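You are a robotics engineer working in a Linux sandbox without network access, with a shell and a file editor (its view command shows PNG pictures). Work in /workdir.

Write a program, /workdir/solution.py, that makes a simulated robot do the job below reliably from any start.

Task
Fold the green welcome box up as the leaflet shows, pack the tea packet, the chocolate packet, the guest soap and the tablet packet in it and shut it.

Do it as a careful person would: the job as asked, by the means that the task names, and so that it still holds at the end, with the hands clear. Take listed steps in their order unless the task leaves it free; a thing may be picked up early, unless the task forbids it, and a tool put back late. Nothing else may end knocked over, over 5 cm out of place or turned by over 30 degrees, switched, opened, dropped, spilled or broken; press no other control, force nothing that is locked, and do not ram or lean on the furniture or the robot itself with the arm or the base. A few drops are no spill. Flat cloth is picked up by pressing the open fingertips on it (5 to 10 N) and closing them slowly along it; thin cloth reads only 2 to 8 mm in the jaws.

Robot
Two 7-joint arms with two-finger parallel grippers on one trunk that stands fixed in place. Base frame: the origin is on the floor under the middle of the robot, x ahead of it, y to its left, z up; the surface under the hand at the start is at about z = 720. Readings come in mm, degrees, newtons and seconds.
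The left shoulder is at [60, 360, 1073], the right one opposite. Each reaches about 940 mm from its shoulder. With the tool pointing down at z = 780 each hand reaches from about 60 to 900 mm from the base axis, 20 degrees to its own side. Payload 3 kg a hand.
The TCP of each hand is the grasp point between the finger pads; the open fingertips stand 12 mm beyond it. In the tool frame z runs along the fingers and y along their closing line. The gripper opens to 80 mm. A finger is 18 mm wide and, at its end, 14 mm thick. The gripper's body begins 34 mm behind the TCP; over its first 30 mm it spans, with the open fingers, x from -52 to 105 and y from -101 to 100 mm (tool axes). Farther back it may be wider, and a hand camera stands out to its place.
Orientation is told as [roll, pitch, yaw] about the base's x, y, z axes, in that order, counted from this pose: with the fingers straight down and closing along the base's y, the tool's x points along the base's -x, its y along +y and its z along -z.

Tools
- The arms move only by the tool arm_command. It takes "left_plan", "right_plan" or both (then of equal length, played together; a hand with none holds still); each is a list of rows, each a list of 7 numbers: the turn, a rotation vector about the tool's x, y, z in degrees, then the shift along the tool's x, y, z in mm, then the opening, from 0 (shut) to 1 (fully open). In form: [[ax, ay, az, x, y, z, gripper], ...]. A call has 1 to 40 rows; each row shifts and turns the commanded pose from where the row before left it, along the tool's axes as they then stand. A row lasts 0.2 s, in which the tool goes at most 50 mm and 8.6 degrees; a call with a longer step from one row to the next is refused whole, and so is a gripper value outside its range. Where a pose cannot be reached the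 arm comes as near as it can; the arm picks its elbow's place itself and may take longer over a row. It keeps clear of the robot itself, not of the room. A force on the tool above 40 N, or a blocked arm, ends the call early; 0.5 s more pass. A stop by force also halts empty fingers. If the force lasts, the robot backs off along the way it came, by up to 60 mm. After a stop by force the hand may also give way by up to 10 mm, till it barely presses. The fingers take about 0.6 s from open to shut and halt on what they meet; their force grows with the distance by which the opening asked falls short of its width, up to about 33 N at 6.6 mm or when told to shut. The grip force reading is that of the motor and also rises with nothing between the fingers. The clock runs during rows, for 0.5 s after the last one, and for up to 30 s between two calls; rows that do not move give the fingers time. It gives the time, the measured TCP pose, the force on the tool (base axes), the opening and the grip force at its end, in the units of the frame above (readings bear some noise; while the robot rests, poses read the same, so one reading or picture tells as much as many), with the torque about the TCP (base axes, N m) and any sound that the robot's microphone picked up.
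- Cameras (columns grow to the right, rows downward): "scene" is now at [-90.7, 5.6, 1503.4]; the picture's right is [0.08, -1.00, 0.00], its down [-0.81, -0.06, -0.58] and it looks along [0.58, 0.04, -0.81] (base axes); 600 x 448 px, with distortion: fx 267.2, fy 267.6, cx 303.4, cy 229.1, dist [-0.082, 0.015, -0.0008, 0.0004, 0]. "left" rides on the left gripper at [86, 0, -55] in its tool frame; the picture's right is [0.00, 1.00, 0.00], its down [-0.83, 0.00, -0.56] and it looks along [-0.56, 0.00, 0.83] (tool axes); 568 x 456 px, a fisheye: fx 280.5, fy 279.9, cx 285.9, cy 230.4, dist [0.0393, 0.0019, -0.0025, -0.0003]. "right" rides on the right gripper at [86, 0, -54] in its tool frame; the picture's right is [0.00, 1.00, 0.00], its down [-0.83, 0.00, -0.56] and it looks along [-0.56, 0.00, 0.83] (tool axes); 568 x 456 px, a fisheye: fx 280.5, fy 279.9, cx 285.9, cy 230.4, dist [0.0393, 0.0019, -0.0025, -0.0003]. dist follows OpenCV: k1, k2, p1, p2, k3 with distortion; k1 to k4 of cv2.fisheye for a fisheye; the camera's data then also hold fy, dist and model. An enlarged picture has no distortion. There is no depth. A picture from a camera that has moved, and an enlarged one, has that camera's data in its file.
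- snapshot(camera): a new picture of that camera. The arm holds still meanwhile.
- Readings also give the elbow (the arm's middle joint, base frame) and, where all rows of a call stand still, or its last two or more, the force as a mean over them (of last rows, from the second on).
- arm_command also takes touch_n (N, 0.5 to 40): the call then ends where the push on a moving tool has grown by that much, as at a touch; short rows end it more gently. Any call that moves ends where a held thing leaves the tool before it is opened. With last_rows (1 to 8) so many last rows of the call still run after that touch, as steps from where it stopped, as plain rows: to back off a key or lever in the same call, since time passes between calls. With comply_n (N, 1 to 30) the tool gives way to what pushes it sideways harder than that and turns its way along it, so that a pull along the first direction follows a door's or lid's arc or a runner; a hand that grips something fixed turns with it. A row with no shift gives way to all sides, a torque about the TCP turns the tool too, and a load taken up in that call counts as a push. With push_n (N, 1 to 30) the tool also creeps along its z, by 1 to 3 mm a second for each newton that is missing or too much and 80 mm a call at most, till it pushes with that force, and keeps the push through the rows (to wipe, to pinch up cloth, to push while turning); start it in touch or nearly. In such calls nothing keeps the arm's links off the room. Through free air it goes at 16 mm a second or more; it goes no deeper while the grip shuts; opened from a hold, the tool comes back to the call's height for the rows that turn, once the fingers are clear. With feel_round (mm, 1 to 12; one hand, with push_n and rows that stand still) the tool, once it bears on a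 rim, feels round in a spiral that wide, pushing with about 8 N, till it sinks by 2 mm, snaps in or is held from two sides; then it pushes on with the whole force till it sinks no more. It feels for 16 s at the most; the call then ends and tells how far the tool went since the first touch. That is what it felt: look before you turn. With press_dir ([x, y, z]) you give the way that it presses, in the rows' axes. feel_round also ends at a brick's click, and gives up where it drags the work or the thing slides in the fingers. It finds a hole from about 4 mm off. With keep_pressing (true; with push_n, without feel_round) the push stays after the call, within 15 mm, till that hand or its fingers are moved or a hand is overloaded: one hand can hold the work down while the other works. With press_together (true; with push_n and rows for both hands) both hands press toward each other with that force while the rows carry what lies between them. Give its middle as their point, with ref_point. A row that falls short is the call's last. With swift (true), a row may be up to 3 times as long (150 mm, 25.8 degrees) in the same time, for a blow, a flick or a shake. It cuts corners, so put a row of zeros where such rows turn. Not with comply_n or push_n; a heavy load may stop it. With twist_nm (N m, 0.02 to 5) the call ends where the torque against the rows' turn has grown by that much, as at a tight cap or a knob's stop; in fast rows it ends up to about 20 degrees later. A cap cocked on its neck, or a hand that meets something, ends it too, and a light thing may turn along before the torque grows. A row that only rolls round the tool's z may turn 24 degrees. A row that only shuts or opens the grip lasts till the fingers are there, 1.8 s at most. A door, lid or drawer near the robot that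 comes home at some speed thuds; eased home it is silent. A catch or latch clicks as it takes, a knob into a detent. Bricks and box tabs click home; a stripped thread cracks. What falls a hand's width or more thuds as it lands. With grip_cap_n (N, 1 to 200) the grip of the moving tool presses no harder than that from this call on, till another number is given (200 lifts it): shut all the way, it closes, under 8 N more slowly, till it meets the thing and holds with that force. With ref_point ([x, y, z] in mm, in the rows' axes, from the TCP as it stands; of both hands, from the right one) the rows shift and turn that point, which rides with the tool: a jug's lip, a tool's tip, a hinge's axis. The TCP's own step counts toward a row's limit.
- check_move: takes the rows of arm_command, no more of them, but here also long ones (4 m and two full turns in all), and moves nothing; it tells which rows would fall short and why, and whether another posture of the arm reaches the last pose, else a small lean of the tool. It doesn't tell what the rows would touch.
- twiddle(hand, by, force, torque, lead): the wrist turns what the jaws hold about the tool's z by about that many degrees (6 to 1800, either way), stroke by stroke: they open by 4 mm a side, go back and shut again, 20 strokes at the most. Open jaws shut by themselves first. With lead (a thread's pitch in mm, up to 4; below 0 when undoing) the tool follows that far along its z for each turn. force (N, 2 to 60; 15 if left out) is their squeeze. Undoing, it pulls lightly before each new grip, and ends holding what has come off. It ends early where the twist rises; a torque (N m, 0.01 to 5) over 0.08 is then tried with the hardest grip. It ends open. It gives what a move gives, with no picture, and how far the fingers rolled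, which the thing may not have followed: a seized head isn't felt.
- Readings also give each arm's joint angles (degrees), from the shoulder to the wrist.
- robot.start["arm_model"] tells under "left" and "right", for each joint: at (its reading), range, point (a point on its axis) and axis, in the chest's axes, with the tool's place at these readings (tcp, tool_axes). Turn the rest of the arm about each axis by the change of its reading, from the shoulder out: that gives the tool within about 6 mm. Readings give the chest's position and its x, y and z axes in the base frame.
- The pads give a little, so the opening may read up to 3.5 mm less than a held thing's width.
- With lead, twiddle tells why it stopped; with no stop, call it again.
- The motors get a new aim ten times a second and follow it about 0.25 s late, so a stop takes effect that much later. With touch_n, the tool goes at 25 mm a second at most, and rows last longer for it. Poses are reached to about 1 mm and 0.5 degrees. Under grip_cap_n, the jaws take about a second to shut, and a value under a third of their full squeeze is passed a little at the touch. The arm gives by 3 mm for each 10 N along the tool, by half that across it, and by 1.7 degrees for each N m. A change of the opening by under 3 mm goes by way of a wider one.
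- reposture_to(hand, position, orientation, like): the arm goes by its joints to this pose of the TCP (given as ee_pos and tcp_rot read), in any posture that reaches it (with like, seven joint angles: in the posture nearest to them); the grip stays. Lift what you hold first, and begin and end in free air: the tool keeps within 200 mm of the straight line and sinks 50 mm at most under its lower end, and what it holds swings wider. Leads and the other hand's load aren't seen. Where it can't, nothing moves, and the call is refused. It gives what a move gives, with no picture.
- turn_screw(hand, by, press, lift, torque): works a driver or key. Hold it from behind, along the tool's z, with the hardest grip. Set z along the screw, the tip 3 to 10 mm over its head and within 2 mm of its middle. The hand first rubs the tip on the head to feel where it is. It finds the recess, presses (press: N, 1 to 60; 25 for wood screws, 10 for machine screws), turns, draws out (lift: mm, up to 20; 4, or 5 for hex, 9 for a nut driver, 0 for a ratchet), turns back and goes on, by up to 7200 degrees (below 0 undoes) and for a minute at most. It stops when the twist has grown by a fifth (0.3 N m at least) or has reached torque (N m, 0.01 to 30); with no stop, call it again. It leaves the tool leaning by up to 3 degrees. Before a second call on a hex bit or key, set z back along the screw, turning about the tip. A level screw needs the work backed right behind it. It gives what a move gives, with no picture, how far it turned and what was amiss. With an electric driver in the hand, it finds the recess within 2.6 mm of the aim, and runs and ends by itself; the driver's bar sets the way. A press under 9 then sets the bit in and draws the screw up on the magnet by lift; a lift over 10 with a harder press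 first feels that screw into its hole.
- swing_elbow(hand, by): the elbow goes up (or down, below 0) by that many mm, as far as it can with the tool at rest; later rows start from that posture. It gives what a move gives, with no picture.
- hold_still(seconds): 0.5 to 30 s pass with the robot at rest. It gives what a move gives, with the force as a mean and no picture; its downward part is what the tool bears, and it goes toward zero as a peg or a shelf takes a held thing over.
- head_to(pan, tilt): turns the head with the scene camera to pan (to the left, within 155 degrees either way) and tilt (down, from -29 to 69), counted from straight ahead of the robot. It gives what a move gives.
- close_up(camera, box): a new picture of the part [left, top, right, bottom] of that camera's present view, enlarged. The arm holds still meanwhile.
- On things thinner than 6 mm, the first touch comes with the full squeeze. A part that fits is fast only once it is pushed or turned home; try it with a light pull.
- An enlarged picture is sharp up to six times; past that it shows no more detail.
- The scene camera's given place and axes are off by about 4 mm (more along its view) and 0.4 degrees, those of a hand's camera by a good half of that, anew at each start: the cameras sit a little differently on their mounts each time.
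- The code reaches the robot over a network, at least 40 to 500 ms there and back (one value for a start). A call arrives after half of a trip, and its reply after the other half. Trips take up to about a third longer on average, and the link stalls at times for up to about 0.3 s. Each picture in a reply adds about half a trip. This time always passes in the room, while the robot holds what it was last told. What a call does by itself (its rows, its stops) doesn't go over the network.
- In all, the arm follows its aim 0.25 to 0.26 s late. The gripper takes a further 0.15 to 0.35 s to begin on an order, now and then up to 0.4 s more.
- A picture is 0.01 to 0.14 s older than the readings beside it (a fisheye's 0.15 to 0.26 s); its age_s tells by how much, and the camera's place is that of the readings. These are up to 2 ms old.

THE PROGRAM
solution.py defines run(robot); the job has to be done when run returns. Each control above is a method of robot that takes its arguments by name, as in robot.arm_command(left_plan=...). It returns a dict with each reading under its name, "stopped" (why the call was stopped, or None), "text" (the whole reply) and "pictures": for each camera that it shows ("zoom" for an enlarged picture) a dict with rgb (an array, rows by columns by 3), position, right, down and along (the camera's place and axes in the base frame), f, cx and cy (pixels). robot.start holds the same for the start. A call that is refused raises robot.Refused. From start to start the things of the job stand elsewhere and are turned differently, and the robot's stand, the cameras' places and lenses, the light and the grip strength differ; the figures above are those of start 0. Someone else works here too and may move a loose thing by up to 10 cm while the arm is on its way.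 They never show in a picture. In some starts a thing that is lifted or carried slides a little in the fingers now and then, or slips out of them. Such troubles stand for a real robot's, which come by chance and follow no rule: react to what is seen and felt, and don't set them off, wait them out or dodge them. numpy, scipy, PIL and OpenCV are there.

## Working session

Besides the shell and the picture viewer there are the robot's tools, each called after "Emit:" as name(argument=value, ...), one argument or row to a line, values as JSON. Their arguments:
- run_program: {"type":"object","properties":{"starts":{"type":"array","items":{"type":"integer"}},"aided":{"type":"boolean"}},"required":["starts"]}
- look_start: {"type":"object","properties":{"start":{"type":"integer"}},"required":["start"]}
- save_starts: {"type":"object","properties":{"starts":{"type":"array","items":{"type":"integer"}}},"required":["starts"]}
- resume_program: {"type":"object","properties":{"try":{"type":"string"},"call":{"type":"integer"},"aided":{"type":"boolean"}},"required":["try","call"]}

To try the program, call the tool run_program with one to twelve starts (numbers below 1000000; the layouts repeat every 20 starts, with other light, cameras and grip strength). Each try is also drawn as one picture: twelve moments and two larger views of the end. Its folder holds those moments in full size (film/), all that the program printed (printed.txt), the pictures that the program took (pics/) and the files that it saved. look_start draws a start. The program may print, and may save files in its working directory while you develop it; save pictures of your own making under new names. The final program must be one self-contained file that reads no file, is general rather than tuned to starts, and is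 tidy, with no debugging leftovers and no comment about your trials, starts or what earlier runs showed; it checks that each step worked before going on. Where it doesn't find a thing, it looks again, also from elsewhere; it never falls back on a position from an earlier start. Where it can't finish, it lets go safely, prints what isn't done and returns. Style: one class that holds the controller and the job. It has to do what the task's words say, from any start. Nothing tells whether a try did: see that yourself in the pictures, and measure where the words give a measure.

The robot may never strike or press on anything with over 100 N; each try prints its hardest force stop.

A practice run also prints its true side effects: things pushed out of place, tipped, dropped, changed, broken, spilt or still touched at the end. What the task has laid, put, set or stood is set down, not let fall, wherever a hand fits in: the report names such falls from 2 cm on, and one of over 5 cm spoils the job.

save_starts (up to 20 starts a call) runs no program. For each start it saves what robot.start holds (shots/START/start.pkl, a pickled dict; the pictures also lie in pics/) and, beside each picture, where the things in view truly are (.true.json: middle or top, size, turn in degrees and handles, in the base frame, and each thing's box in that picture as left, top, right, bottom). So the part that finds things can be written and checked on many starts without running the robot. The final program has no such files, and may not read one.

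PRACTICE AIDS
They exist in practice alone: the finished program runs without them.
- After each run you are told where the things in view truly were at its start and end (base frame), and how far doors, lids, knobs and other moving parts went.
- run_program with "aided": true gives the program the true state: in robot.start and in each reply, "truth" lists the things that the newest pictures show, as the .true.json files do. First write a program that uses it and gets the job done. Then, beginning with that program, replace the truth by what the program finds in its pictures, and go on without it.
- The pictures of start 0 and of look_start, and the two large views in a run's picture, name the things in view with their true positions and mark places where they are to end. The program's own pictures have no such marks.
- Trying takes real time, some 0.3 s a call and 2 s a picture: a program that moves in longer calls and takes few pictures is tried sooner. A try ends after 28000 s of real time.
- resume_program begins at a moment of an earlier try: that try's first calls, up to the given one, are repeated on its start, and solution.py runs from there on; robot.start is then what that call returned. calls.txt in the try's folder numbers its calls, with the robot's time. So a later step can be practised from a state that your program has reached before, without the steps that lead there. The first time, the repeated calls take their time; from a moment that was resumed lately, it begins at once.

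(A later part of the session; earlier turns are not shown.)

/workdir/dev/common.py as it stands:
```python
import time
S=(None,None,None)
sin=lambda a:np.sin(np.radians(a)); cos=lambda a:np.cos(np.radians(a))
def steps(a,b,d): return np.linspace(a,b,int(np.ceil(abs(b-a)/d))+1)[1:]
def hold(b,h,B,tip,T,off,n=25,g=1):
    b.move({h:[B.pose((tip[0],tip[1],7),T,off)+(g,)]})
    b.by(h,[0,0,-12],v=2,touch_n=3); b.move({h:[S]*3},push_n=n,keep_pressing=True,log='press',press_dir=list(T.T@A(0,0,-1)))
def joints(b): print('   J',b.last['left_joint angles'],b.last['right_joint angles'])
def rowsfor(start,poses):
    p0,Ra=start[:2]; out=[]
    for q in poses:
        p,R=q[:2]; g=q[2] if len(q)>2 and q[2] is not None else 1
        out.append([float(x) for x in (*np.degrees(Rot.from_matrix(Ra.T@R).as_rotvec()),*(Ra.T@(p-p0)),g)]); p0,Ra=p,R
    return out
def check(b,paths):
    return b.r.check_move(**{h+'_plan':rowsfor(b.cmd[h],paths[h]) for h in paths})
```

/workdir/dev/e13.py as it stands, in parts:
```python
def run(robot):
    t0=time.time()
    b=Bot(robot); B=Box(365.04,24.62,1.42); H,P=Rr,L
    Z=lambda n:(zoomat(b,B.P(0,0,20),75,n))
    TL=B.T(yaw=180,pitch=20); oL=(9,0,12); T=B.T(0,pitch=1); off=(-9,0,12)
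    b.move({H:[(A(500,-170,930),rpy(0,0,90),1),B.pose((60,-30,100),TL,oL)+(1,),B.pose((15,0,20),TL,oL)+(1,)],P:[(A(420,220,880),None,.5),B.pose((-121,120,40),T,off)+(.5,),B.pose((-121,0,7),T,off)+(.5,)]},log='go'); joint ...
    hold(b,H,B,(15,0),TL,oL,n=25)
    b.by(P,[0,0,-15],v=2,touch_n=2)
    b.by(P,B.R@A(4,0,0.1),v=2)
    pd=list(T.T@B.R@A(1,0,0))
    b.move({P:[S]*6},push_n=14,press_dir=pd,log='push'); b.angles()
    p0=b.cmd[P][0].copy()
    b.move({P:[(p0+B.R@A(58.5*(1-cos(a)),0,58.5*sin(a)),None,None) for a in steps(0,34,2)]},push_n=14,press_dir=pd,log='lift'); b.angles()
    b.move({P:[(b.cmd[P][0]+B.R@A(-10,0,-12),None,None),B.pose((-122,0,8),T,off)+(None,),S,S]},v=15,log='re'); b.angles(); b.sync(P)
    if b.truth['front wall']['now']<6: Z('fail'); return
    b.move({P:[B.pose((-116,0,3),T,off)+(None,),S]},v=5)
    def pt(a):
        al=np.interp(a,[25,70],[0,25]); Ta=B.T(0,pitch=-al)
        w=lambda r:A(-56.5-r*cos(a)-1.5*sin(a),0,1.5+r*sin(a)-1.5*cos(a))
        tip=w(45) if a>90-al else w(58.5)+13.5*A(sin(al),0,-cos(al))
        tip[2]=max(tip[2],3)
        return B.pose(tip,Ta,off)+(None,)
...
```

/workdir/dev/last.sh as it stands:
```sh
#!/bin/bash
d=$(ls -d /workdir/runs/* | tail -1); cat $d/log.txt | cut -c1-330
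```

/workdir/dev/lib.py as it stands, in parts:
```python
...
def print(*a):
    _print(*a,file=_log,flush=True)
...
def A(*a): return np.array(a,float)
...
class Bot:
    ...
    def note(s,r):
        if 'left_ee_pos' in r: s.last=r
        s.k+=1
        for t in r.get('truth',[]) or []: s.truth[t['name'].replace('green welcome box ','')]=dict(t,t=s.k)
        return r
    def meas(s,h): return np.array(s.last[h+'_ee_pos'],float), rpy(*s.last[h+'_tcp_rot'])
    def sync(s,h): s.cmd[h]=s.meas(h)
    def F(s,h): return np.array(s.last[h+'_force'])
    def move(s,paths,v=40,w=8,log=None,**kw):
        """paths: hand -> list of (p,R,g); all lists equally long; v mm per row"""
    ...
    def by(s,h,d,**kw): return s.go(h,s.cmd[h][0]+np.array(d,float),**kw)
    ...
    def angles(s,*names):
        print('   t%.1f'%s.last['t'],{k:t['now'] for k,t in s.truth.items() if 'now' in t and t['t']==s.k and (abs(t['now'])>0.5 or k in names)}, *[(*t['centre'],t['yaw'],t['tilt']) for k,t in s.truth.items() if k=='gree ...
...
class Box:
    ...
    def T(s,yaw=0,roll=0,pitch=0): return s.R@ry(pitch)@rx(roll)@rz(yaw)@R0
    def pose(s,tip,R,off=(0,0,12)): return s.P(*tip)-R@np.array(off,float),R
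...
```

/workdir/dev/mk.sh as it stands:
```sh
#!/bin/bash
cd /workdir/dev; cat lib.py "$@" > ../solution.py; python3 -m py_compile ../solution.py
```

Emit:
run_program(
  starts=[0],
  aided=true,
)

```text
start 0: the program ran to its end; ended at 20 s after 11 calls; force stops 0; side effects: none; picture: runs/022_start0/film.png
truly, at the start (base frame, mm): green welcome box middle [365.0, 25.0, 721.0], turned -89.0 degrees; tea packet middle [620.0, 201.0, 731.0], turned 140.0 degrees; green welcome box inside top [369.0, 25.0, 723.0], turned -89.0 degrees; chocolate packet middle [545.0, 311.0, 728.0], turned -176.0 degrees; guest soap middle [633.0, -224.0, 729.0], turned -53.0 degrees; tablet packet middle [533.0, -238.0, 729.0], turned 161.0 degrees; green welcome box right lid wing middle [539.0, -80.0, 721.0], turned to 0.0 degrees (shut 90.0, open 0.0); green welcome box right back ear middle [453.0, -93.0, 721.0], turned to 0.0 degrees (shut 90.0, open 0.0); welcome box leaflet middle [800.0, -64.0, 853.0], turned -91.0 degrees; green welcome box right inner wall middle [370.0, -169.0, 721.0], turned to 0.0 degrees (shut 90.0, open 0.0); green welcome box left back ear middle [447.0, 147.0, 721.0], turned to 0.0 degrees (shut 90.0, open 0.0); green welcome box right wall top middle [369.0, -136.0, 721.0], turned to 0.0 degrees (shut 90.0, open 0.0); green welcome box left lid wing middle [533.0, 138.0, 721.0], turned to 0.0 degrees (shut 90.0, open 0.0); green welcome box left inner wall middle [360.0, 218.0, 721.0], turned to 0.0 degrees (shut 90.0, open 0.0); green welcome box left wall top middle [361.0, 185.0, 721.0], turned to 0.0 degrees (shut 90.0, open 0.0); green welcome box right outer wall middle [368.0, -103.0, 721.0], turned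 to -0.0 degrees (shut 90.0, open 0.0)
truly, at the end (base frame, mm): green welcome box middle [365.0, 25.0, 721.0], turned -89.0 degrees; tea packet middle [620.0, 201.0, 731.0], turned 140.0 degrees; green welcome box inside top [369.0, 25.0, 723.0], turned -89.0 degrees; chocolate packet middle [545.0, 311.0, 728.0], turned -176.0 degrees; guest soap middle [633.0, -224.0, 729.0], turned -53.0 degrees; tablet packet middle [533.0, -238.0, 729.0], turned 161.0 degrees; green welcome box back wall middle [451.0, 27.0, 721.0], turned to -0.0 degrees (shut 90.0, open 0.0); green welcome box front wall middle [279.0, 22.0, 721.0], turned to 0.0 degrees (shut 90.0, open 0.0); green welcome box lid middle [536.0, 29.0, 721.0], turned to -0.0 degrees (shut 90.0, open 0.0); green welcome box left back ear middle [447.0, 147.0, 721.0], turned to 0.0 degrees (shut 90.0, open 0.0); green welcome box right back ear middle [453.0, -93.0, 721.0], turned to 0.0 degrees (shut 90.0, open 0.0); green welcome box left lid wing middle [533.0, 138.0, 721.0], turned to 0.0 degrees (shut 90.0, open 0.0); green welcome box right lid wing middle [539.0, -80.0, 721.0], turned to 0.0 degrees (shut 90.0, open 0.0); green welcome box right front ear middle [284.0, -97.0, 721.0], turned to -0.0 degrees (shut 90.0, open 0.0); green welcome box right outer wall middle [368.0, -103.0, 721.0], turned to -0.0 degrees (shut 90.0, open 0.0); green welcome box left front ear middle [277.0, 142.0, 721.0], turned to -0.0 degrees (shut 90.0, open 0.0)
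truly, parts that move: green welcome box right lid wing turns from 90 (shut) to 0 (open) degrees: 0 at the start, 0 to 0 on the way, 0 at the end; green welcome box right back ear turns from 90 (shut) to 0 (open) degrees: 0 at the start, 0 to 0 on the way, 0 at the end; green welcome box right inner wall turns from 90 (shut) to 0 (open) degrees: 0 at the start, 0 to 0 on the way, 0 at the end; green welcome box left back ear turns from 90 (shut) to 0 (open) degrees: 0 at the start, 0 to 0 on the way, 0 at the end; green welcome box right wall top turns from 90 (shut) to 0 (open) degrees: 0 at the start, 0 to 0 on the way, 0 at the end; green welcome box left lid wing turns from 90 (shut) to 0 (open) degrees: 0 at the start, 0 to 0 on the way, 0 at the end; green welcome box left inner wall turns from 90 (shut) to 0 (open) degrees: 0 at the start, 0 to 0 on the way, 0 at the end; green welcome box left wall top turns from 90 (shut) to 0 (open) degrees: 0 at the start, 0 to 0 on the way, 0 at the end
```

```bash
cd /workdir/dev; ./last.sh
```

```text
t3.8 alone l [231.7  19.8 740.4] err[ 0.4 -1.5  0.2] 0.3d F[-0.1  0.7  0.3] g40.0 
   J [52.2, 24.0, 5.2, 154.0, -22.3, 3.1, 80.5] [9.6, 2.8, 4.8, 128.2, -0.3, 49.0, 14.6]
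t4.8 push l [233.2  20.2 740.6] err[0. 0. 0.] 0.0d F[ 0.2  0.2 -0.9] g40.0 
   J [52.0, 24.0, 5.2, 154.0, -22.3, 3.0, 80.3] [9.6, 2.8, 4.8, 128.3, -0.3, 49.0, 14.6]
t11.2 both l [231.9  20.7 752.3] err[ 0.6 -0.6  0.1] 0.3d F[-0.5 -0.4  0.1] g40.0 r [375.2  23.6 754.9] err[-0.5 -1.3  0.5] 0.1d F[-0.5  1.   0.3] g79.8 
   J [51.3, 21.4, 6.3, 155.1, -21.6, 4.4, 80.3] [17.3, 36.4, 28.0, 125.3, -5.1, 37.3, -134.2]
t13.3 push l [233.3  20.8 752.5] err[0. 0. 0.] 0.0d F[-0.6  0.1  0. ] g40.0 
   J [59.8, 21.0, 2.6, 155.8, 0.2, 3.6, 63.5] [17.3, 36.4, 28.1, 125.4, -5.1, 37.2, -134.2]
t14.5 far l [295.2  22.5 752.5] err[-1.1 -0.4  0.3] 0.2d F[0.1 0.  0.2] g40.0 r [475.6  27.6 753.9] err[-0.1  0.2 -0.5] 0.2d F[-0.1  0.4 -0.2] g79.8 
   J [52.2, 22.9, 2.2, 150.4, -0.9, 7.2, 56.8] [16.8, 44.2, 24.1, 107.7, -6.6, 47.8, -139.3]
t15.6 push l [297.5  22.5 752.4] err[0. 0. 0.] 0.0d F[ 0.1 -0.1  1.4] g40.0 
t16.7 push l [299.7  22.6 752.4] err[0. 0. 0.] 0.0d F[-0.2 -0.2 -0.7] g40.0 
t17.7 push l [301.2  22.9 752.5] err[0. 0. 0.] 0.0d F[ 0.1 -1.1  0.7] g40.0 
   J [51.8, 23.1, 2.1, 149.9, -1.1, 7.5, 56.3] [16.8, 44.1, 24.0, 107.9, -6.7, 47.5, -139.2]
t18.6 plain l [311.9  21.5 752.1] err[ 0.7 -1.4 -0.4] 0.1d F[-0.2  0.2 -0.5] g40.0 
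t19.4 plain l [321.5  21.4 751.2] err[ 0.3 -1.5 -1.3] 0.1d F[ 1.1 -0.1  0.2] g40.0 
t20.2 plain l [332.3  20.8 751.2] err[ 1.1 -2.1 -1.3] 0.1d F[ 0.5 -0.5  1.3] g40.0 
real 23.00328779220581 20.2
```

```bash
cd /workdir/dev; python3 - <<'EOF'
s=open('e13.py').read()
a=s.index("    b.by(P,B.R@A(4,0,0.1),v=2)"); c=s.index("    b.move({P:[(b.cmd[P][0]+B.R@A(-10,0,-12)")
s=s[:a]+"""    b.by(P,B.R@A(5,0,0),v=2)
    for k in range(8):
        b.move({P:[S]*3}); f=-A(*b.last[P+'_mean force'])@B.R[:,0]; print('N',f,b.meas(P)[0],b.cmd[P][0],b.F(P),b.F(H))
        if f>12: break
        b.by(P,B.R@A(min(2,(15-f)/5),0,0),v=1)
    b.angles()
    p0=b.cmd[P][0].copy()
    for lo,hi in ((0,6),(6,12),(12,20),(20,34)):
        b.move({P:[(p0+B.R@A(58.5*(1-cos(a))-1.5*sin(a),0,58.5*sin(a)),None,None) for a in steps(lo,hi,2)]},log='lift'); b.angles()
"""+s[c:]
open('e13.py','w').write(s)
EOF
./mk.sh common.py e13.py
```

```text
(no output)
```

Emit:
run_program(
  starts=[0],
  aided=true,
)

```text
start 0: the program ran to its end; ended at 39 s after 28 calls; force stops 1, the hardest at 40 N; side effects: wb box is still touched; picture: runs/023_start0/film.png
truly, at the start (base frame, mm): green welcome box middle [365.0, 25.0, 721.0], turned -89.0 degrees; tea packet middle [620.0, 201.0, 731.0], turned 140.0 degrees; green welcome box inside top [369.0, 25.0, 723.0], turned -89.0 degrees; chocolate packet middle [545.0, 311.0, 728.0], turned -176.0 degrees; guest soap middle [633.0, -224.0, 729.0], turned -53.0 degrees; tablet packet middle [533.0, -238.0, 729.0], turned 161.0 degrees; green welcome box right lid wing middle [539.0, -80.0, 721.0], turned to 0.0 degrees (shut 90.0, open 0.0); green welcome box right back ear middle [453.0, -93.0, 721.0], turned to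 0.0 degrees (shut 90.0, open 0.0); welcome box leaflet middle [800.0, -64.0, 853.0], turned -91.0 degrees; green welcome box right inner wall middle [370.0, -169.0, 721.0], turned to 0.0 degrees (shut 90.0, open 0.0); green welcome box left back ear middle [447.0, 147.0, 721.0], turned to 0.0 degrees (shut 90.0, open 0.0); green welcome box right wall top middle [369.0, -136.0, 721.0], turned to 0.0 degrees (shut 90.0, open 0.0); green welcome box left lid wing middle [533.0, 138.0, 721.0], turned to 0.0 degrees (shut 90.0, open 0.0); green welcome box left inner wall middle [360.0, 218.0, 721.0], turned to 0.0 degrees (shut 90.0, open 0.0); green welcome box left wall top middle [361.0, 185.0, 721.0], turned to 0.0 degrees (shut 90.0, open 0.0); green welcome box right outer wall middle [368.0, -103.0, 721.0], turned to -0.0 degrees (shut 90.0, open 0.0)
truly, at the end (base frame, mm): green welcome box middle [366.0, 25.0, 721.0], turned -88.0 degrees; tea packet middle [620.0, 201.0, 731.0], turned 140.0 degrees; green welcome box inside top [370.0, 25.0, 723.0], turned -88.0 degrees; chocolate packet middle [545.0, 311.0, 728.0], turned -176.0 degrees; guest soap middle [633.0, -224.0, 729.0], turned -53.0 degrees; tablet packet middle [533.0, -238.0, 729.0], turned 161.0 degrees; green welcome box front wall middle [280.0, 23.0, 722.0], turned to 0.1 degrees (shut 90.0, open 0.0); green welcome box back wall middle [452.0, 27.0, 722.0], turned to 0.0 degrees (shut 90.0, open 0.0); green welcome box left outer wall middle [362.0, 153.0, 722.0], turned to 0.0 degrees (shut 90.0, open 0.0); green welcome box right front ear middle [284.0, -97.0, 722.0], turned to 0.0 degrees (shut 90.0, open 0.0); green welcome box right outer wall middle [369.0, -103.0, 722.0], turned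 to 0.0 degrees (shut 90.0, open 0.0); green welcome box left front ear middle [278.0, 143.0, 722.0], turned to 0.0 degrees (shut 90.0, open 0.0); green welcome box left back ear middle [447.0, 147.0, 722.0], turned to 0.0 degrees (shut 90.0, open 0.0); green welcome box right back ear middle [454.0, -92.0, 722.0], turned to 0.0 degrees (shut 90.0, open 0.0); green welcome box lid middle [536.0, 30.0, 722.0], turned to -0.0 degrees (shut 90.0, open 0.0); green welcome box left wall top middle [362.0, 186.0, 722.0], turned to -0.0 degrees (shut 90.0, open 0.0)
truly, parts that move: green welcome box right lid wing turns from 90 (shut) to 0 (open) degrees: 0 at the start, 0 to 0 on the way, 0 at the end; green welcome box right back ear turns from 90 (shut) to 0 (open) degrees: 0 at the start, 0 to 0 on the way, 0 at the end; green welcome box right inner wall turns from 90 (shut) to 0 (open) degrees: 0 at the start, 0 to 0 on the way, 0 at the end; green welcome box left back ear turns from 90 (shut) to 0 (open) degrees: 0 at the start, 0 to 0 on the way, 0 at the end; green welcome box right wall top turns from 90 (shut) to 0 (open) degrees: 0 at the start, 0 to 0 on the way, 0 at the end; green welcome box left lid wing turns from 90 (shut) to 0 (open) degrees: 0 at the start, 0 to 0 on the way, 0 at the end; green welcome box left inner wall turns from 90 (shut) to 0 (open) degrees: 0 at the start, 0 to 0 on the way, 0 at the end; green welcome box left wall top turns from 90 (shut) to 0 (open) degrees: 0 at the start, 0 to 0 on the way, -0 at the end
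```

```bash
cd /workdir/dev; ./last.sh
```

```text
t6.7 go r [376.1  23.8 755. ] err[ 0.4 -1.1  0.6] 0.3d F[ 0.  -0.2  0.4] g79.8 l [236.3  20.9 738.8] err[ 1.  -0.5 -0.4] 0.2d F[0.  0.7 0.4] g40.0 
   J [56.8, 24.1, 2.7, 154.4, -10.9, 2.1, 71.5] [11.3, 38.7, 33.4, 124.9, -11.9, 38.1, -129.6]
t9.0  r [375.   24.9 737.7] err[0. 0. 0.] 0.0d F[-0.5  1.2  0.2] g79.8 stopped in row 4 (right hand): F changed by as much as was asked; the 
t10.2 press r [375.5  25.2 737.2] err[0. 0. 0.] 0.0d F[-6.5 -7.2 26.1] g79.8 
t12.0  l [235.8  21.1 732.4] err[0. 0. 0.] 0.0d F[-0.7  0.   0.3] g40.0 stopped in row 5 (left hand): F changed by as much as was asked; the c
N 0.23620912535872138 [236.4  21.1 732.8] [240.8  21.2 732.4] [-0.7  1.   0.3] [-6.4 -6.5 22.9]
N -0.12946445429065703 [236.4  21.1 732.8] [242.8  21.3 732.4] [ 0.1 -0.1  0. ] [-5.7 -6.8 24.6]
N -0.20745739526099835 [236.4  21.1 732.8] [244.8  21.3 732.4] [ 0.2 -0.5  0.2] [-4.9 -5.9 24.4]
N 0.09996929004370153 [236.4  21.1 732.8] [246.8  21.4 732.4] [0.  0.4 0.1] [-4.4 -5.8 24.2]
N -0.15920742992069 [236.4  21.1 732.8] [248.8  21.4 732.4] [ 0.5 -0.3 -0.5] [-5.9 -6.2 24.1]
N 0.08675081305932406 [236.5  21.1 732.8] [250.8  21.5 732.4] [-0.1  0.3  0. ] [-5.7 -5.  23.7]
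N -0.008262249322827753 [236.5  21.1 732.8] [252.8  21.5 732.4] [ 0.9  0.  -0.5] [-6.  -5.  23.7]
N 0.16598281094505285 [236.5  21.1 732.8] [254.8  21.6 732.4] [0.2 0.1 0.1] [-4.6 -4.8 23.5]
   t31.6 {} (366.0, 25.0, 721.0, -88.0, 0)
t32.8 lift l [236.   20.9 736.2] err[-21.   -0.7  -2.3] 0.0d F[-0.4  0.5  0.3] g40.0 
   t32.8 {} (366.0, 25.0, 721.0, -88.0, 0)
t34.0 lift l [236.   20.9 736.1] err[-21.8  -0.7  -8.5] 0.0d F[ 0.9 -0.6  0.8] g40.0 
   t34.0 {} (366.0, 25.0, 721.0, -88.0, 0)
t35.5 lift l [236.   20.9 736.1] err[-23.8  -0.8 -16.3] 0.0d F[ 0.7 -0.1 -0.1] g40.0 
   t35.5 {} (366.0, 25.0, 721.0, -88.0, 0)
t37.5 lift l [236.   20.9 736.1] err[-30.   -0.9 -29. ] 0.0d F[ 0.7  0.4 -1.4] g40.0 
   t37.5 {} (366.0, 25.0, 721.0, -88.0, 0)
t38.8 re l [232.7  21.  732.5] err[0. 0. 0.] 0.0d F[ 1.2 -0.1 -0.9] g40.0 stopped in row 4 (left hand): F passed its limit at 40 N (the readings stops so far: 1, the hardest at 40 N
   t38.8 {} (366.0, 25.0, 721.0, -88.0, 0)
```

```bash
cd /workdir/runs/023_start0; ls film pics; cat calls.txt | tr '\n' ';' | cut -c1-700
```

```text
film:
00_0s.png
01_7s.png
02_7s.png
03_12s.png
04_18s.png
05_18s.png
06_24s.png
07_24s.png
08_29s.png
09_36s.png
10_36s.png
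11_39s.png

pics:
000_left.json
000_left.png
000_right.json
000_right.png
000_scene.json
000_scene.png
034_zoom.json
034_zoom.png
1 6.7 s arm_command;2 7.5 s arm_command;3 9.0 s arm_command;4 10.2 s arm_command;5 12.0 s arm_command;6 13.3 s arm_command;7 14.5 s arm_command;8 15.6 s arm_command;9 16.9 s arm_command;10 17.9 s arm_command;11 19.1 s arm_command;12 20.2 s arm_command;13 21.4 s arm_command;14 22.4 s arm_command;15 23.7 s arm_command;16 24.7 s arm_command;17 26.0 s arm_command;18 27.0 s arm_command;19 28.2 s arm_command;20 29.3 s arm_command;21 30.5 s arm_command;22 31.6 s arm_command;23 32.8 s arm_command;24 34.0 s arm_command;25 35.5 s arm_command;26 37.5 s arm_command;27 38.8 s arm_command;28 38.9 s close_up;
```

View /workdir/runs/023_start0/film.png

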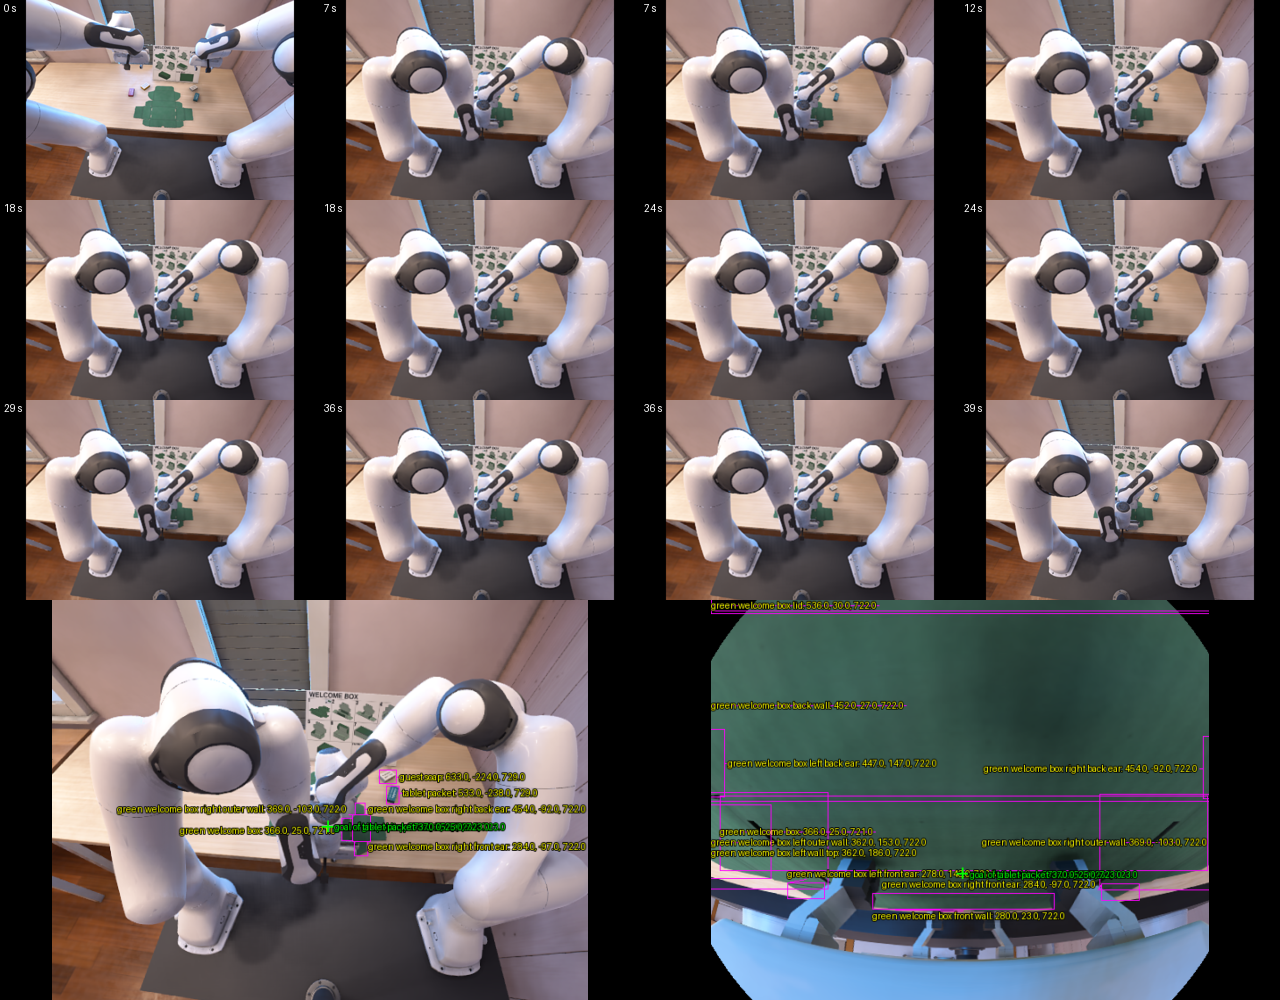

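```bash
cd /workdir/dev; cat > e15.py <<'EOF'
def run(robot):
    b=Bot(robot); B=Box(365.04,24.62,1.42); H,P=Rr,L
    r=b.by(P,A(-10,0,15),v=5,log='up'); joints(b)
    r=b.by(P,A(10,0,0),v=5,log='fw'); joints(b)
    r=b.by(P,A(10,0,0),v=5,log='fw'); joints(b); print(r['text'][-900:].replace('\n',' / '))
    print(check(b,{P:[(b.cmd[P][0]+A(40,0,0),b.cmd[P][1],.5)]})['text'])
    b.sync(P)
    b.by(H,A(0,0,10),v=5,log='H up')
    r=b.by(P,A(10,0,0),v=5,log='fw'); joints(b)
    b.by(H,A(30,0,0),v=15,log='H back')
    for k in range(5): r=b.by(P,A(15,0,0),v=15,log='fw'); joints(b)
EOF
./mk.sh common.py e15.py
```

```text
(no output)
```

Emit:
resume_program(
  try="023_start0",
  call=5,
  aided=true,
)

```text
start 0: the program ran to its end; ended at 23 s after 12 calls; force stops 0; side effects: none; picture: runs/024_start0/film.png
truly, at the start (base frame, mm): green welcome box middle [365.0, 25.0, 721.0], turned -89.0 degrees; tea packet middle [620.0, 201.0, 731.0], turned 140.0 degrees; green welcome box inside top [369.0, 25.0, 723.0], turned -89.0 degrees; chocolate packet middle [545.0, 311.0, 728.0], turned -176.0 degrees; guest soap middle [633.0, -224.0, 729.0], turned -53.0 degrees; tablet packet middle [533.0, -238.0, 729.0], turned 161.0 degrees; green welcome box right lid wing middle [539.0, -80.0, 721.0], turned to 0.0 degrees (shut 90.0, open 0.0); green welcome box right back ear middle [453.0, -93.0, 721.0], turned to 0.0 degrees (shut 90.0, open 0.0); welcome box leaflet middle [800.0, -64.0, 853.0], turned -91.0 degrees; green welcome box right inner wall middle [370.0, -169.0, 721.0], turned to 0.0 degrees (shut 90.0, open 0.0); green welcome box left back ear middle [447.0, 147.0, 721.0], turned to 0.0 degrees (shut 90.0, open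 0.0); green welcome box right wall top middle [369.0, -136.0, 721.0], turned to 0.0 degrees (shut 90.0, open 0.0); green welcome box left lid wing middle [533.0, 138.0, 721.0], turned to 0.0 degrees (shut 90.0, open 0.0); green welcome box left inner wall middle [360.0, 218.0, 721.0], turned to 0.0 degrees (shut 90.0, open 0.0); green welcome box left wall top middle [361.0, 185.0, 721.0], turned to 0.0 degrees (shut 90.0, open 0.0); green welcome box right outer wall middle [368.0, -103.0, 721.0], turned to -0.0 degrees (shut 90.0, open 0.0)
truly, at the end (base frame, mm): green welcome box middle [365.0, 25.0, 722.0], turned -88.0 degrees; tea packet middle [620.0, 201.0, 731.0], turned 140.0 degrees; green welcome box inside top [369.0, 25.0, 723.0], turned -88.0 degrees; chocolate packet middle [545.0, 311.0, 728.0], turned -176.0 degrees; guest soap middle [633.0, -224.0, 729.0], turned -53.0 degrees; tablet packet middle [533.0, -238.0, 729.0], turned 161.0 degrees; green welcome box front wall middle [280.0, 22.0, 722.0], turned to 0.1 degrees (shut 90.0, open 0.0); green welcome box back wall middle [452.0, 27.0, 722.0], turned to 0.0 degrees (shut 90.0, open 0.0); green welcome box right front ear middle [284.0, -97.0, 722.0], turned to 0.0 degrees (shut 90.0, open 0.0); green welcome box left front ear middle [278.0, 142.0, 722.0], turned to 0.0 degrees (shut 90.0, open 0.0); green welcome box right back ear middle [453.0, -93.0, 722.0], turned to 0.0 degrees (shut 90.0, open 0.0); green welcome box left back ear middle [447.0, 147.0, 722.0], turned to 0.0 degrees (shut 90.0, open 0.0); green welcome box lid middle [536.0, 29.0, 722.0], turned to -0.0 degrees (shut 90.0, open 0.0); green welcome box right outer wall middle [369.0, -103.0, 722.0], turned to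 0.0 degrees (shut 90.0, open 0.0); green welcome box left outer wall middle [362.0, 153.0, 722.0], turned to 0.0 degrees (shut 90.0, open 0.0); green welcome box right wall top middle [370.0, -136.0, 722.0], turned to -0.0 degrees (shut 90.0, open 0.0)
truly, parts that move: green welcome box right lid wing turns from 90 (shut) to 0 (open) degrees: 0 at the start, 0 to 0 on the way, 0 at the end; green welcome box right back ear turns from 90 (shut) to 0 (open) degrees: 0 at the start, 0 to 0 on the way, 0 at the end; green welcome box right inner wall turns from 90 (shut) to 0 (open) degrees: 0 at the start, 0 to 0 on the way, 0 at the end; green welcome box left back ear turns from 90 (shut) to 0 (open) degrees: 0 at the start, 0 to 0 on the way, 0 at the end; green welcome box right wall top turns from 90 (shut) to 0 (open) degrees: 0 at the start, 0 to 0 on the way, -0 at the end; green welcome box left lid wing turns from 90 (shut) to 0 (open) degrees: 0 at the start, 0 to 0 on the way, 0 at the end; green welcome box left inner wall turns from 90 (shut) to 0 (open) degrees: 0 at the start, 0 to 0 on the way, 0 at the end; green welcome box left wall top turns from 90 (shut) to 0 (open) degrees: 0 at the start, 0 to 0 on the way, -0 at the end
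```

```bash
cd /workdir/dev; cat $(ls -d /workdir/runs/* | tail -1)/log.txt
```

```text
t13.6 up l [225.6  21.6 746.8] err[ 0.   0.5 -0.6] 0.1d F[ 0.2 -0.1 -0.5] g40.0 
   J [57.8, 22.1, 3.2, 156.0, -10.3, 2.3, 72.3] [12.6, 41.3, 31.9, 123.8, -13.4, 36.4, -128.8]
t14.6 fw l [235.5  20.9 747.3] err[-0.1 -0.2 -0.1] 0.1d F[-0.4 -0.4  0.1] g40.0 
   J [56.1, 22.3, 3.5, 155.2, -10.4, 2.9, 71.1] [12.6, 41.3, 31.9, 123.8, -13.4, 36.4, -128.8]
t15.4 fw l [235.5  21.  747.3] err[-10.1  -0.1  -0.1] 0.1d F[ 1.1  0.  -0.2] g40.0  left hand out of reach, approached as far as the arm can: row 1 (row 1: the arm would meet the other arm; short by 5.0 mm and 0.0 degrees)
   J [56.2, 22.3, 3.5, 155.2, -10.4, 2.9, 71.1] [12.6, 41.3, 31.9, 123.8, -13.4, 36.4, -128.8]
ot: [-0.1, 0.8, 1.3] / left_force: [1.1, 0.0, -0.2] / left_wrist_torque: [-0.01, 0.01, 0.02] / left_grip_width: 40.0 / left_finger_force: 0.0 / left_joint angles: [56.2, 22.3, 3.5, 155.2, -10.4, 2.9, 71.1] / left_elbow: [162.9, 194.7, 1334.2] / left hand out of reach, approached as far as the arm can: row 1 (row 1: the arm would meet the other arm; short by 5.0 mm and 0.0 degrees) / right_ee_pos: [375.7, 25.6, 737.2] / right_tcp_rot: [0.0, -20.1, -178.7] / right_force: [-5.6, -6.2, 24.4] / right_still pressing with: 25 / right_wrist_torque: [-0.04, -0.01, -0.06] / right_grip_width: 79.8 / right_finger_force: 0.1 / right_joint angles: [12.6, 41.3, 31.9, 123.8, -13.4, 36.4, -128.8] / right_elbow: [303.0, -258.7, 1262.0] / left joints allow a turn about the tool's z of: [30.0, -20.0] / chest position: [-0.3, -0.1, 1073.0] / chest axes: [[1.0, 0.0, 0.0004], [0.0, 1.0, 0.0001], [-0.0004, -0.0001, 1.0]] / head pan, tilt: [4.3, 54.4]
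left hand would fall short: row 1 (row 1: the arm would meet the other arm; short by 40.0 mm and 0.0 degrees; no clear posture reaches the last pose from here; it does with the tool turned by [0.0, -15.0, 0.0] degrees about the base axes)
t16.6 H up r [376.   25.2 738.4] err[ 0.4 -0.3 -8.8] 0.1d F[0.1 0.5 0.1] g79.8 
t17.4 fw l [235.8  21.1 747.2] err[-9.7  0.1 -0.1] 0.0d F[-0.3 -0.7  0. ] g40.0  left hand out of reach, approached as far as the arm can: row 1 (row 1: the arm would meet the other arm; short by 5.0 mm and 0.0 degrees)
   J [56.2, 22.3, 3.5, 155.2, -10.4, 2.9, 71.1] [12.3, 41.2, 32.2, 123.9, -13.3, 36.6, -128.9]
t18.5 H back r [405.   25.4 739.2] err[-0.6 -0.1 -8. ] 0.2d F[-0.2  0.   0.5] g79.8 
t19.3 fw l [252.   21.3 747.1] err[-8.5  0.3 -0.2] 0.1d F[-0.2  1.5  1.3] g40.0 
   J [53.5, 22.7, 3.9, 153.8, -10.6, 3.9, 69.1] [11.6, 42.9, 31.5, 119.5, -13.6, 39.7, -130.6]
t20.1 fw l [263.9  22.2 747.2] err[-11.6   1.2  -0.1] 0.1d F[-0.3 -0.2 -0.2] g40.0 
   J [51.8, 23.0, 4.2, 152.9, -10.7, 4.6, 67.6] [11.6, 42.9, 31.5, 119.5, -13.6, 39.7, -130.6]
t21.0 fw l [263.8  22.  747.3] err[-26.7   1.    0. ] 0.0d F[ 0.   0.4 -0.1] g40.0  left hand out of reach, approached as far as the arm can: row 1 (row 1: the arm would meet the other arm; short by 15.0 mm and 0.0 degrees)
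   J [51.9, 23.0, 4.1, 153.0, -10.7, 4.5, 67.7] [11.6, 42.9, 31.5, 119.5, -13.6, 39.7, -130.6]
t21.8 fw l [263.8  22.  747.3] err[-41.7   1.    0. ] 0.0d F[ 0.   0.5 -0.5] g40.0  left hand out of reach, approached as far as the arm can: row 1 (row 1: the arm would meet the other arm; short by 15.0 mm and 0.0 degrees)
   J [51.9, 23.0, 4.1, 153.0, -10.7, 4.5, 67.7] [11.6, 42.9, 31.5, 119.5, -13.6, 39.7, -130.6]
t22.7 fw l [263.8  22.  747.3] err[-56.7   1.    0. ] 0.0d F[-0.4 -0.8  0. ] g40.0  left hand out of reach, approached as far as the arm can: row 1 (row 1: the arm would meet the other arm; short by 15.0 mm and 0.0 degrees)
   J [51.9, 23.0, 4.1, 153.0, -10.7, 4.5, 67.7] [11.6, 42.9, 31.5, 119.5, -13.6, 39.7, -130.6]
```

```bash
cd /workdir/dev; python3 - <<'EOF'
s=open('e13.py').read()
s=s.replace("pitch=20","pitch=23").replace("(15,0,20)","(18,0,20)").replace("hold(b,H,B,(15,0)","hold(b,H,B,(18,0)")
s=s.replace("    hold(b,H,B","""    print(b.last['right_elbow']); b.note(robot.swing_elbow(hand=H,by=-100)); joints(b); print(b.last['right_elbow'])
    print(check(b,{P:[(b.cmd[P][0]+A(100,0,0),b.cmd[P][1],.5)]})['text'])
    hold(b,H,B""")
open('e13.py','w').write(s)
EOF
./mk.sh common.py e13.py
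```

```text
(no output)
```

Emit:
run_program(
  starts=[0],
  aided=true,
)

```text
start 0: the program ran to its end; ended at 41 s after 30 calls; force stops 2, the hardest at 40 N; side effects: wb box is still touched; picture: runs/025_start0/film.png
truly, at the start (base frame, mm): green welcome box middle [365.0, 25.0, 721.0], turned -89.0 degrees; tea packet middle [620.0, 201.0, 731.0], turned 140.0 degrees; green welcome box inside top [369.0, 25.0, 723.0], turned -89.0 degrees; chocolate packet middle [545.0, 311.0, 728.0], turned -176.0 degrees; guest soap middle [633.0, -224.0, 729.0], turned -53.0 degrees; tablet packet middle [533.0, -238.0, 729.0], turned 161.0 degrees; green welcome box right lid wing middle [539.0, -80.0, 721.0], turned to 0.0 degrees (shut 90.0, open 0.0); green welcome box right back ear middle [453.0, -93.0, 721.0], turned to 0.0 degrees (shut 90.0, open 0.0); welcome box leaflet middle [800.0, -64.0, 853.0], turned -91.0 degrees; green welcome box right inner wall middle [370.0, -169.0, 721.0], turned to 0.0 degrees (shut 90.0, open 0.0); green welcome box left back ear middle [447.0, 147.0, 721.0], turned to 0.0 degrees (shut 90.0, open 0.0); green welcome box right wall top middle [369.0, -136.0, 721.0], turned to 0.0 degrees (shut 90.0, open 0.0); green welcome box left lid wing middle [533.0, 138.0, 721.0], turned to 0.0 degrees (shut 90.0, open 0.0); green welcome box left inner wall middle [360.0, 218.0, 721.0], turned to 0.0 degrees (shut 90.0, open 0.0); green welcome box left wall top middle [361.0, 185.0, 721.0], turned to 0.0 degrees (shut 90.0, open 0.0); green welcome box right outer wall middle [368.0, -103.0, 721.0], turned to -0.0 degrees (shut 90.0, open 0.0)
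truly, at the end (base frame, mm): green welcome box middle [378.0, 26.0, 721.0], turned -89.0 degrees; tea packet middle [620.0, 201.0, 731.0], turned 140.0 degrees; green welcome box inside top [382.0, 26.0, 723.0], turned -89.0 degrees; chocolate packet middle [545.0, 311.0, 728.0], turned -176.0 degrees; guest soap middle [633.0, -224.0, 729.0], turned -53.0 degrees; tablet packet middle [533.0, -238.0, 729.0], turned 161.0 degrees; green welcome box front wall middle [292.0, 24.0, 721.0], turned to 0.0 degrees (shut 90.0, open 0.0); green welcome box back wall middle [464.0, 28.0, 721.0], turned to -0.0 degrees (shut 90.0, open 0.0); green welcome box left outer wall middle [374.0, 154.0, 722.0], turned to 0.0 degrees (shut 90.0, open 0.0); green welcome box right outer wall middle [381.0, -102.0, 722.0], turned to 0.3 degrees (shut 90.0, open 0.0); green welcome box right front ear middle [296.0, -96.0, 722.0], turned to 0.0 degrees (shut 90.0, open 0.0); green welcome box left front ear middle [290.0, 143.0, 722.0], turned to 0.0 degrees (shut 90.0, open 0.0); green welcome box left back ear middle [459.0, 148.0, 722.0], turned to 0.0 degrees (shut 90.0, open 0.0); green welcome box right back ear middle [465.0, -92.0, 722.0], turned to 0.0 degrees (shut 90.0, open 0.0); green welcome box left wall top middle [374.0, 187.0, 722.0], turned to -0.0 degrees (shut 90.0, open 0.0); green welcome box right wall top middle [382.0, -135.0, 722.0], turned to -0.0 degrees (shut 90.0, open 0.0)
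truly, parts that move: green welcome box right lid wing turns from 90 (shut) to 0 (open) degrees: 0 at the start, 0 to 0 on the way, 0 at the end; green welcome box right back ear turns from 90 (shut) to 0 (open) degrees: 0 at the start, 0 to 0 on the way, 0 at the end; green welcome box right inner wall turns from 90 (shut) to 0 (open) degrees: 0 at the start, 0 to 0 on the way, 0 at the end; green welcome box left back ear turns from 90 (shut) to 0 (open) degrees: 0 at the start, 0 to 0 on the way, 0 at the end; green welcome box right wall top turns from 90 (shut) to 0 (open) degrees: 0 at the start, 0 to 0 on the way, -0 at the end; green welcome box left lid wing turns from 90 (shut) to 0 (open) degrees: 0 at the start, 0 to 0 on the way, 0 at the end; green welcome box left inner wall turns from 90 (shut) to 0 (open) degrees: 0 at the start, 0 to 0 on the way, 0 at the end; green welcome box left wall top turns from 90 (shut) to 0 (open) degrees: 0 at the start, 0 to 0 on the way, -0 at the end
```

```bash
cd /workdir/dev; ./last.sh
```

```text
t6.4 go r [380.   24.4 754.9] err[ 0.6 -0.6  0.3] 0.1d F[-0.1  0.   0.3] g79.8 l [235.5  19.7 738.5] err[ 0.2 -1.7 -0.7] 0.1d F[-0.1  0.8  0.3] g40.0 
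   J [56.5, 24.2, 3.2, 154.3, -10.6, 2.0, 71.4] [21.2, 36.4, 23.9, 122.8, 1.6, 40.8, -139.7]
[277.0, -237.7, 1281.0]
   J [56.4, 24.2, 3.1, 154.4, -10.6, 1.9, 71.3] [-14.2, 60.6, 57.7, 119.8, -46.3, 53.4, -108.2]
[367.5, -364.9, 1191.5]
left hand would fall short: row 1 (row 1: the arm would meet the other arm; short by 56.0 mm and 0.0 degrees; no clear posture reaches the last pose from here; it does with the tool turned by [-15.0, 0.0, 0.0] degrees about the base axes)
t10.7  r [379.2  24.7 737.8] err[0. 0. 0.] 0.0d F[ 0.2 -0.3 -0.3] g79.8 stopped in row 4 (right hand): F changed by as much as was asked; the 
t11.9 press r [379.2  24.9 737.4] err[0. 0. 0.] 0.0d F[-5.3 -7.6 23.4] g79.7 
t13.6  l [234.7  20.  732.4] err[0. 0. 0.] 0.0d F[-0.1  0.6 -0.1] g40.0 stopped in row 5 (left hand): F changed by as much as was asked; the c
N 0.3100737464980162 [240.1  19.7 732.5] [239.7  20.1 732.4] [-1.4  0.5  1.9] [-4.8 -7.4 24.6]
N 2.118194365692356 [241.6  19.8 732.7] [241.7  20.2 732.4] [-2.4  0.9  0. ] [-4.8 -7.1 23.8]
t19.6  l [243.2  20.3 732.9] err[0. 0. 0.] 0.0d F[0.9 0.4 0.7] g40.0 stopped in row 2 (right hand): F passed its limit at 40 N (the reading stops so far: 1, the hardest at 40 N
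t20.8  l [242.7  20.3 732.8] err[-0.5  0.  -0.1] 0.1d F[-0.3  0.3  0.5] g40.0  stops so far: 1, the hardest at 40 N
N -0.012722854218222498 [242.7  20.3 732.8] [243.2  20.3 732.9] [-0.3  0.3  0.5] [ 1.1 -0.6  1.6]
t22.0  l [244.6  20.  732.6] err[0. 0. 0.] 0.0d F[-0.2 -0.4  0.2] g40.0 stopped in row 2 (left hand): F passed its limit at 40 N (the readings stops so far: 2, the hardest at 40 N
t23.2  l [244.6  20.  732.6] err[0. 0. 0.] 0.0d F[ 0.5 -0.2  0.2] g40.0  stops so far: 2, the hardest at 40 N
N 0.19696484349047322 [244.6  20.  732.6] [244.6  20.  732.6] [ 0.5 -0.2  0.2] [-0.3 -0.7 -0.3]
t24.3  l [246.1  20.3 732.5] err[-0.5  0.3 -0.1] 0.0d F[ 0.1 -1.   0.2] g40.0  stops so far: 2, the hardest at 40 N
t25.5  l [246.2  20.3 732.5] err[-0.4  0.3 -0.1] 0.0d F[-0.8  0.6  0. ] g40.0  stops so far: 2, the hardest at 40 N
N 0.037013979420550784 [246.2  20.3 732.5] [246.6  20.  732.6] [-0.8  0.6  0. ] [-0.1  0.  -0.3]
t26.6  l [248.1  20.5 732.7] err[-0.5  0.4  0.1] 0.0d F[-1.4  0.   0.5] g40.0  stops so far: 2, the hardest at 40 N
t27.8  l [248.1  20.5 732.6] err[-0.5  0.4  0. ] 0.0d F[ 0.4 -0.3 -0.1] g40.0  stops so far: 2, the hardest at 40 N
N 0.19762380395843496 [248.1  20.5 732.6] [248.6  20.1 732.6] [ 0.4 -0.3 -0.1] [-0.5  0.5 -0.3]
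t28.9  l [249.5  20.4 732.5] err[-1.1  0.3 -0.1] 0.1d F[-1.3 -0.5  0.7] g40.0  stops so far: 2, the hardest at 40 N
t30.1  l [249.6  20.4 732.5] err[-1.   0.3 -0.1] 0.1d F[-2.7 -0.7  3.1] g40.0  stops so far: 2, the hardest at 40 N
N 2.085556517485929 [249.6  20.4 732.5] [250.6  20.1 732.6] [-2.7 -0.7  3.1] [-0.5  0.4  0.2]
t31.1  l [251.9  20.8 732.6] err[-0.7  0.6  0. ] 0.0d F[0.5 0.3 0.3] g40.0  stops so far: 2, the hardest at 40 N
t32.3  l [251.8  20.8 732.6] err[-0.8  0.6  0. ] 0.0d F[-0.3 -0.1  0.2] g40.0  stops so far: 2, the hardest at 40 N
N -0.4225969433973988 [251.8  20.8 732.6] [252.6  20.2 732.6] [-0.3 -0.1  0.2] [-0.6 -0.2  0.3]
t33.4  l [253.7  21.  732.7] err[-0.9  0.8  0.1] 0.0d F[ 0.6  0.3 -0.8] g40.0  stops so far: 2, the hardest at 40 N
   t33.4 {} (378.0, 26.0, 722.0, -89.0, 0)
t34.6 lift l [255.   20.8 737.9] err[ 0.2  0.5 -0.8] 0.0d F[-0.1  0.2 -0.2] g40.0  stops so far: 2, the hardest at 40 N
   t34.6 {} (378.0, 26.0, 722.0, -89.0, 0)
t35.9 lift l [255.6  20.7 744.3] err[ 0.   0.4 -0.5] 0.0d F[-0.1  0.4 -0.1] g40.0  stops so far: 2, the hardest at 40 N
   t35.9 {} (378.0, 26.0, 721.0, -89.0, 0)
t37.3 lift l [257.   20.5 752.1] err[-0.6  0.2 -0.5] 0.0d F[-0.2  0.7  0.5] g40.0  stops so far: 2, the hardest at 40 N
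   t37.3 {} (378.0, 26.0, 721.0, -89.0, 0)
t39.4 lift l [263.6  20.8 765.8] err[-0.2  0.3  0.5] 0.0d F[ 0.4 -0.1  0. ] g40.0  stops so far: 2, the hardest at 40 N
   t39.4 {} (378.0, 26.0, 721.0, -89.0, 0)
t41.2 re l [233.9  21.8 740.4] err[-0.4  0.4  0.2] 0.1d F[-0.7  1.2 -0.5] g40.0  stops so far: 2, the hardest at 40 N
   t41.2 {} (378.0, 26.0, 721.0, -89.0, 0)
```

```bash
cd /workdir/dev; python3 - <<'EOF'
s=open('common.py').read()
a=s.index("def hold("); c=s.index("def joints")
s=s[:a]+'''def hold(b,h,B,tip,T,off,n=22,g=1,want=(0,0)):
    b.move({h:[B.pose((tip[0],tip[1],7),T,off)+(g,)]})
    b.by(h,[0,0,-12],v=2,touch_n=3); a=T[:,2]
    F=B.R@A(*want,0)+A(0,0,-n); d=F+(F@a)*a; d/=np.linalg.norm(d); pd=list(T.T@d)
    b.move({h:[S]*3},push_n=float(F@d),keep_pressing=True,log='press',press_dir=pd)
    for k in range(2):
        e=(F+b.F(h))*A(1,1,0)
        if np.linalg.norm(e)<2.5: break
        b.move({h:[(b.cmd[h][0]+e/7,None,None),S,S]},v=.5,push_n=float(F@d),keep_pressing=True,log='trim',press_dir=pd)
'''+s[c:]
open('common.py','w').write(s)
s=open('e13.py').read()
s=s.replace("TL,oL,n=25)","TL,oL,n=22,want=(-4,0))")
a=s.index("    b.by(P,B.R@A(5,0,0),v=2)"); c=s.index("    b.move({P:[(b.cmd[P][0]+B.R@A(-10,0,-12)")
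s=s[:a]+"""    b.by(P,B.R@A(3,0,0.2),v=1); pd=list(T.T@B.R@A(1,0,0))
    b.move({P:[S]*6},push_n=9,press_dir=pd,log='push'); b.angles()
    p0=b.cmd[P][0].copy()
    b.move({P:[(p0+B.R@A(58.5*(1-cos(a))-1.5*sin(a),0,58.5*sin(a)),None,None) for a in steps(0,34,2)]},push_n=9,press_dir=pd,log='lift'); b.angles()
"""+s[c:]
s=s.replace("b.angles(); b.sync(P)","b.angles(); b.sync(P)").replace("    b.move({P:[(b.cmd[P][0]+B.R@A(-10,0,-12),None,None),B.pose((-122,0,8),T,off)+(None,),S,S]},v=15,log='re'); b.angles(); b.sync(P)","    b.move({P:[(b.cmd[P][0]+B.R@A(-10,0,-8),None,None),B.pose((-122,0,12),T,off)+(None,),S,S]},v=15,log='re'); b.angles(); b.sync(P)")
open('e13.py','w').write(s)
EOF
./mk.sh common.py e13.py
```

```text
(no output)
```

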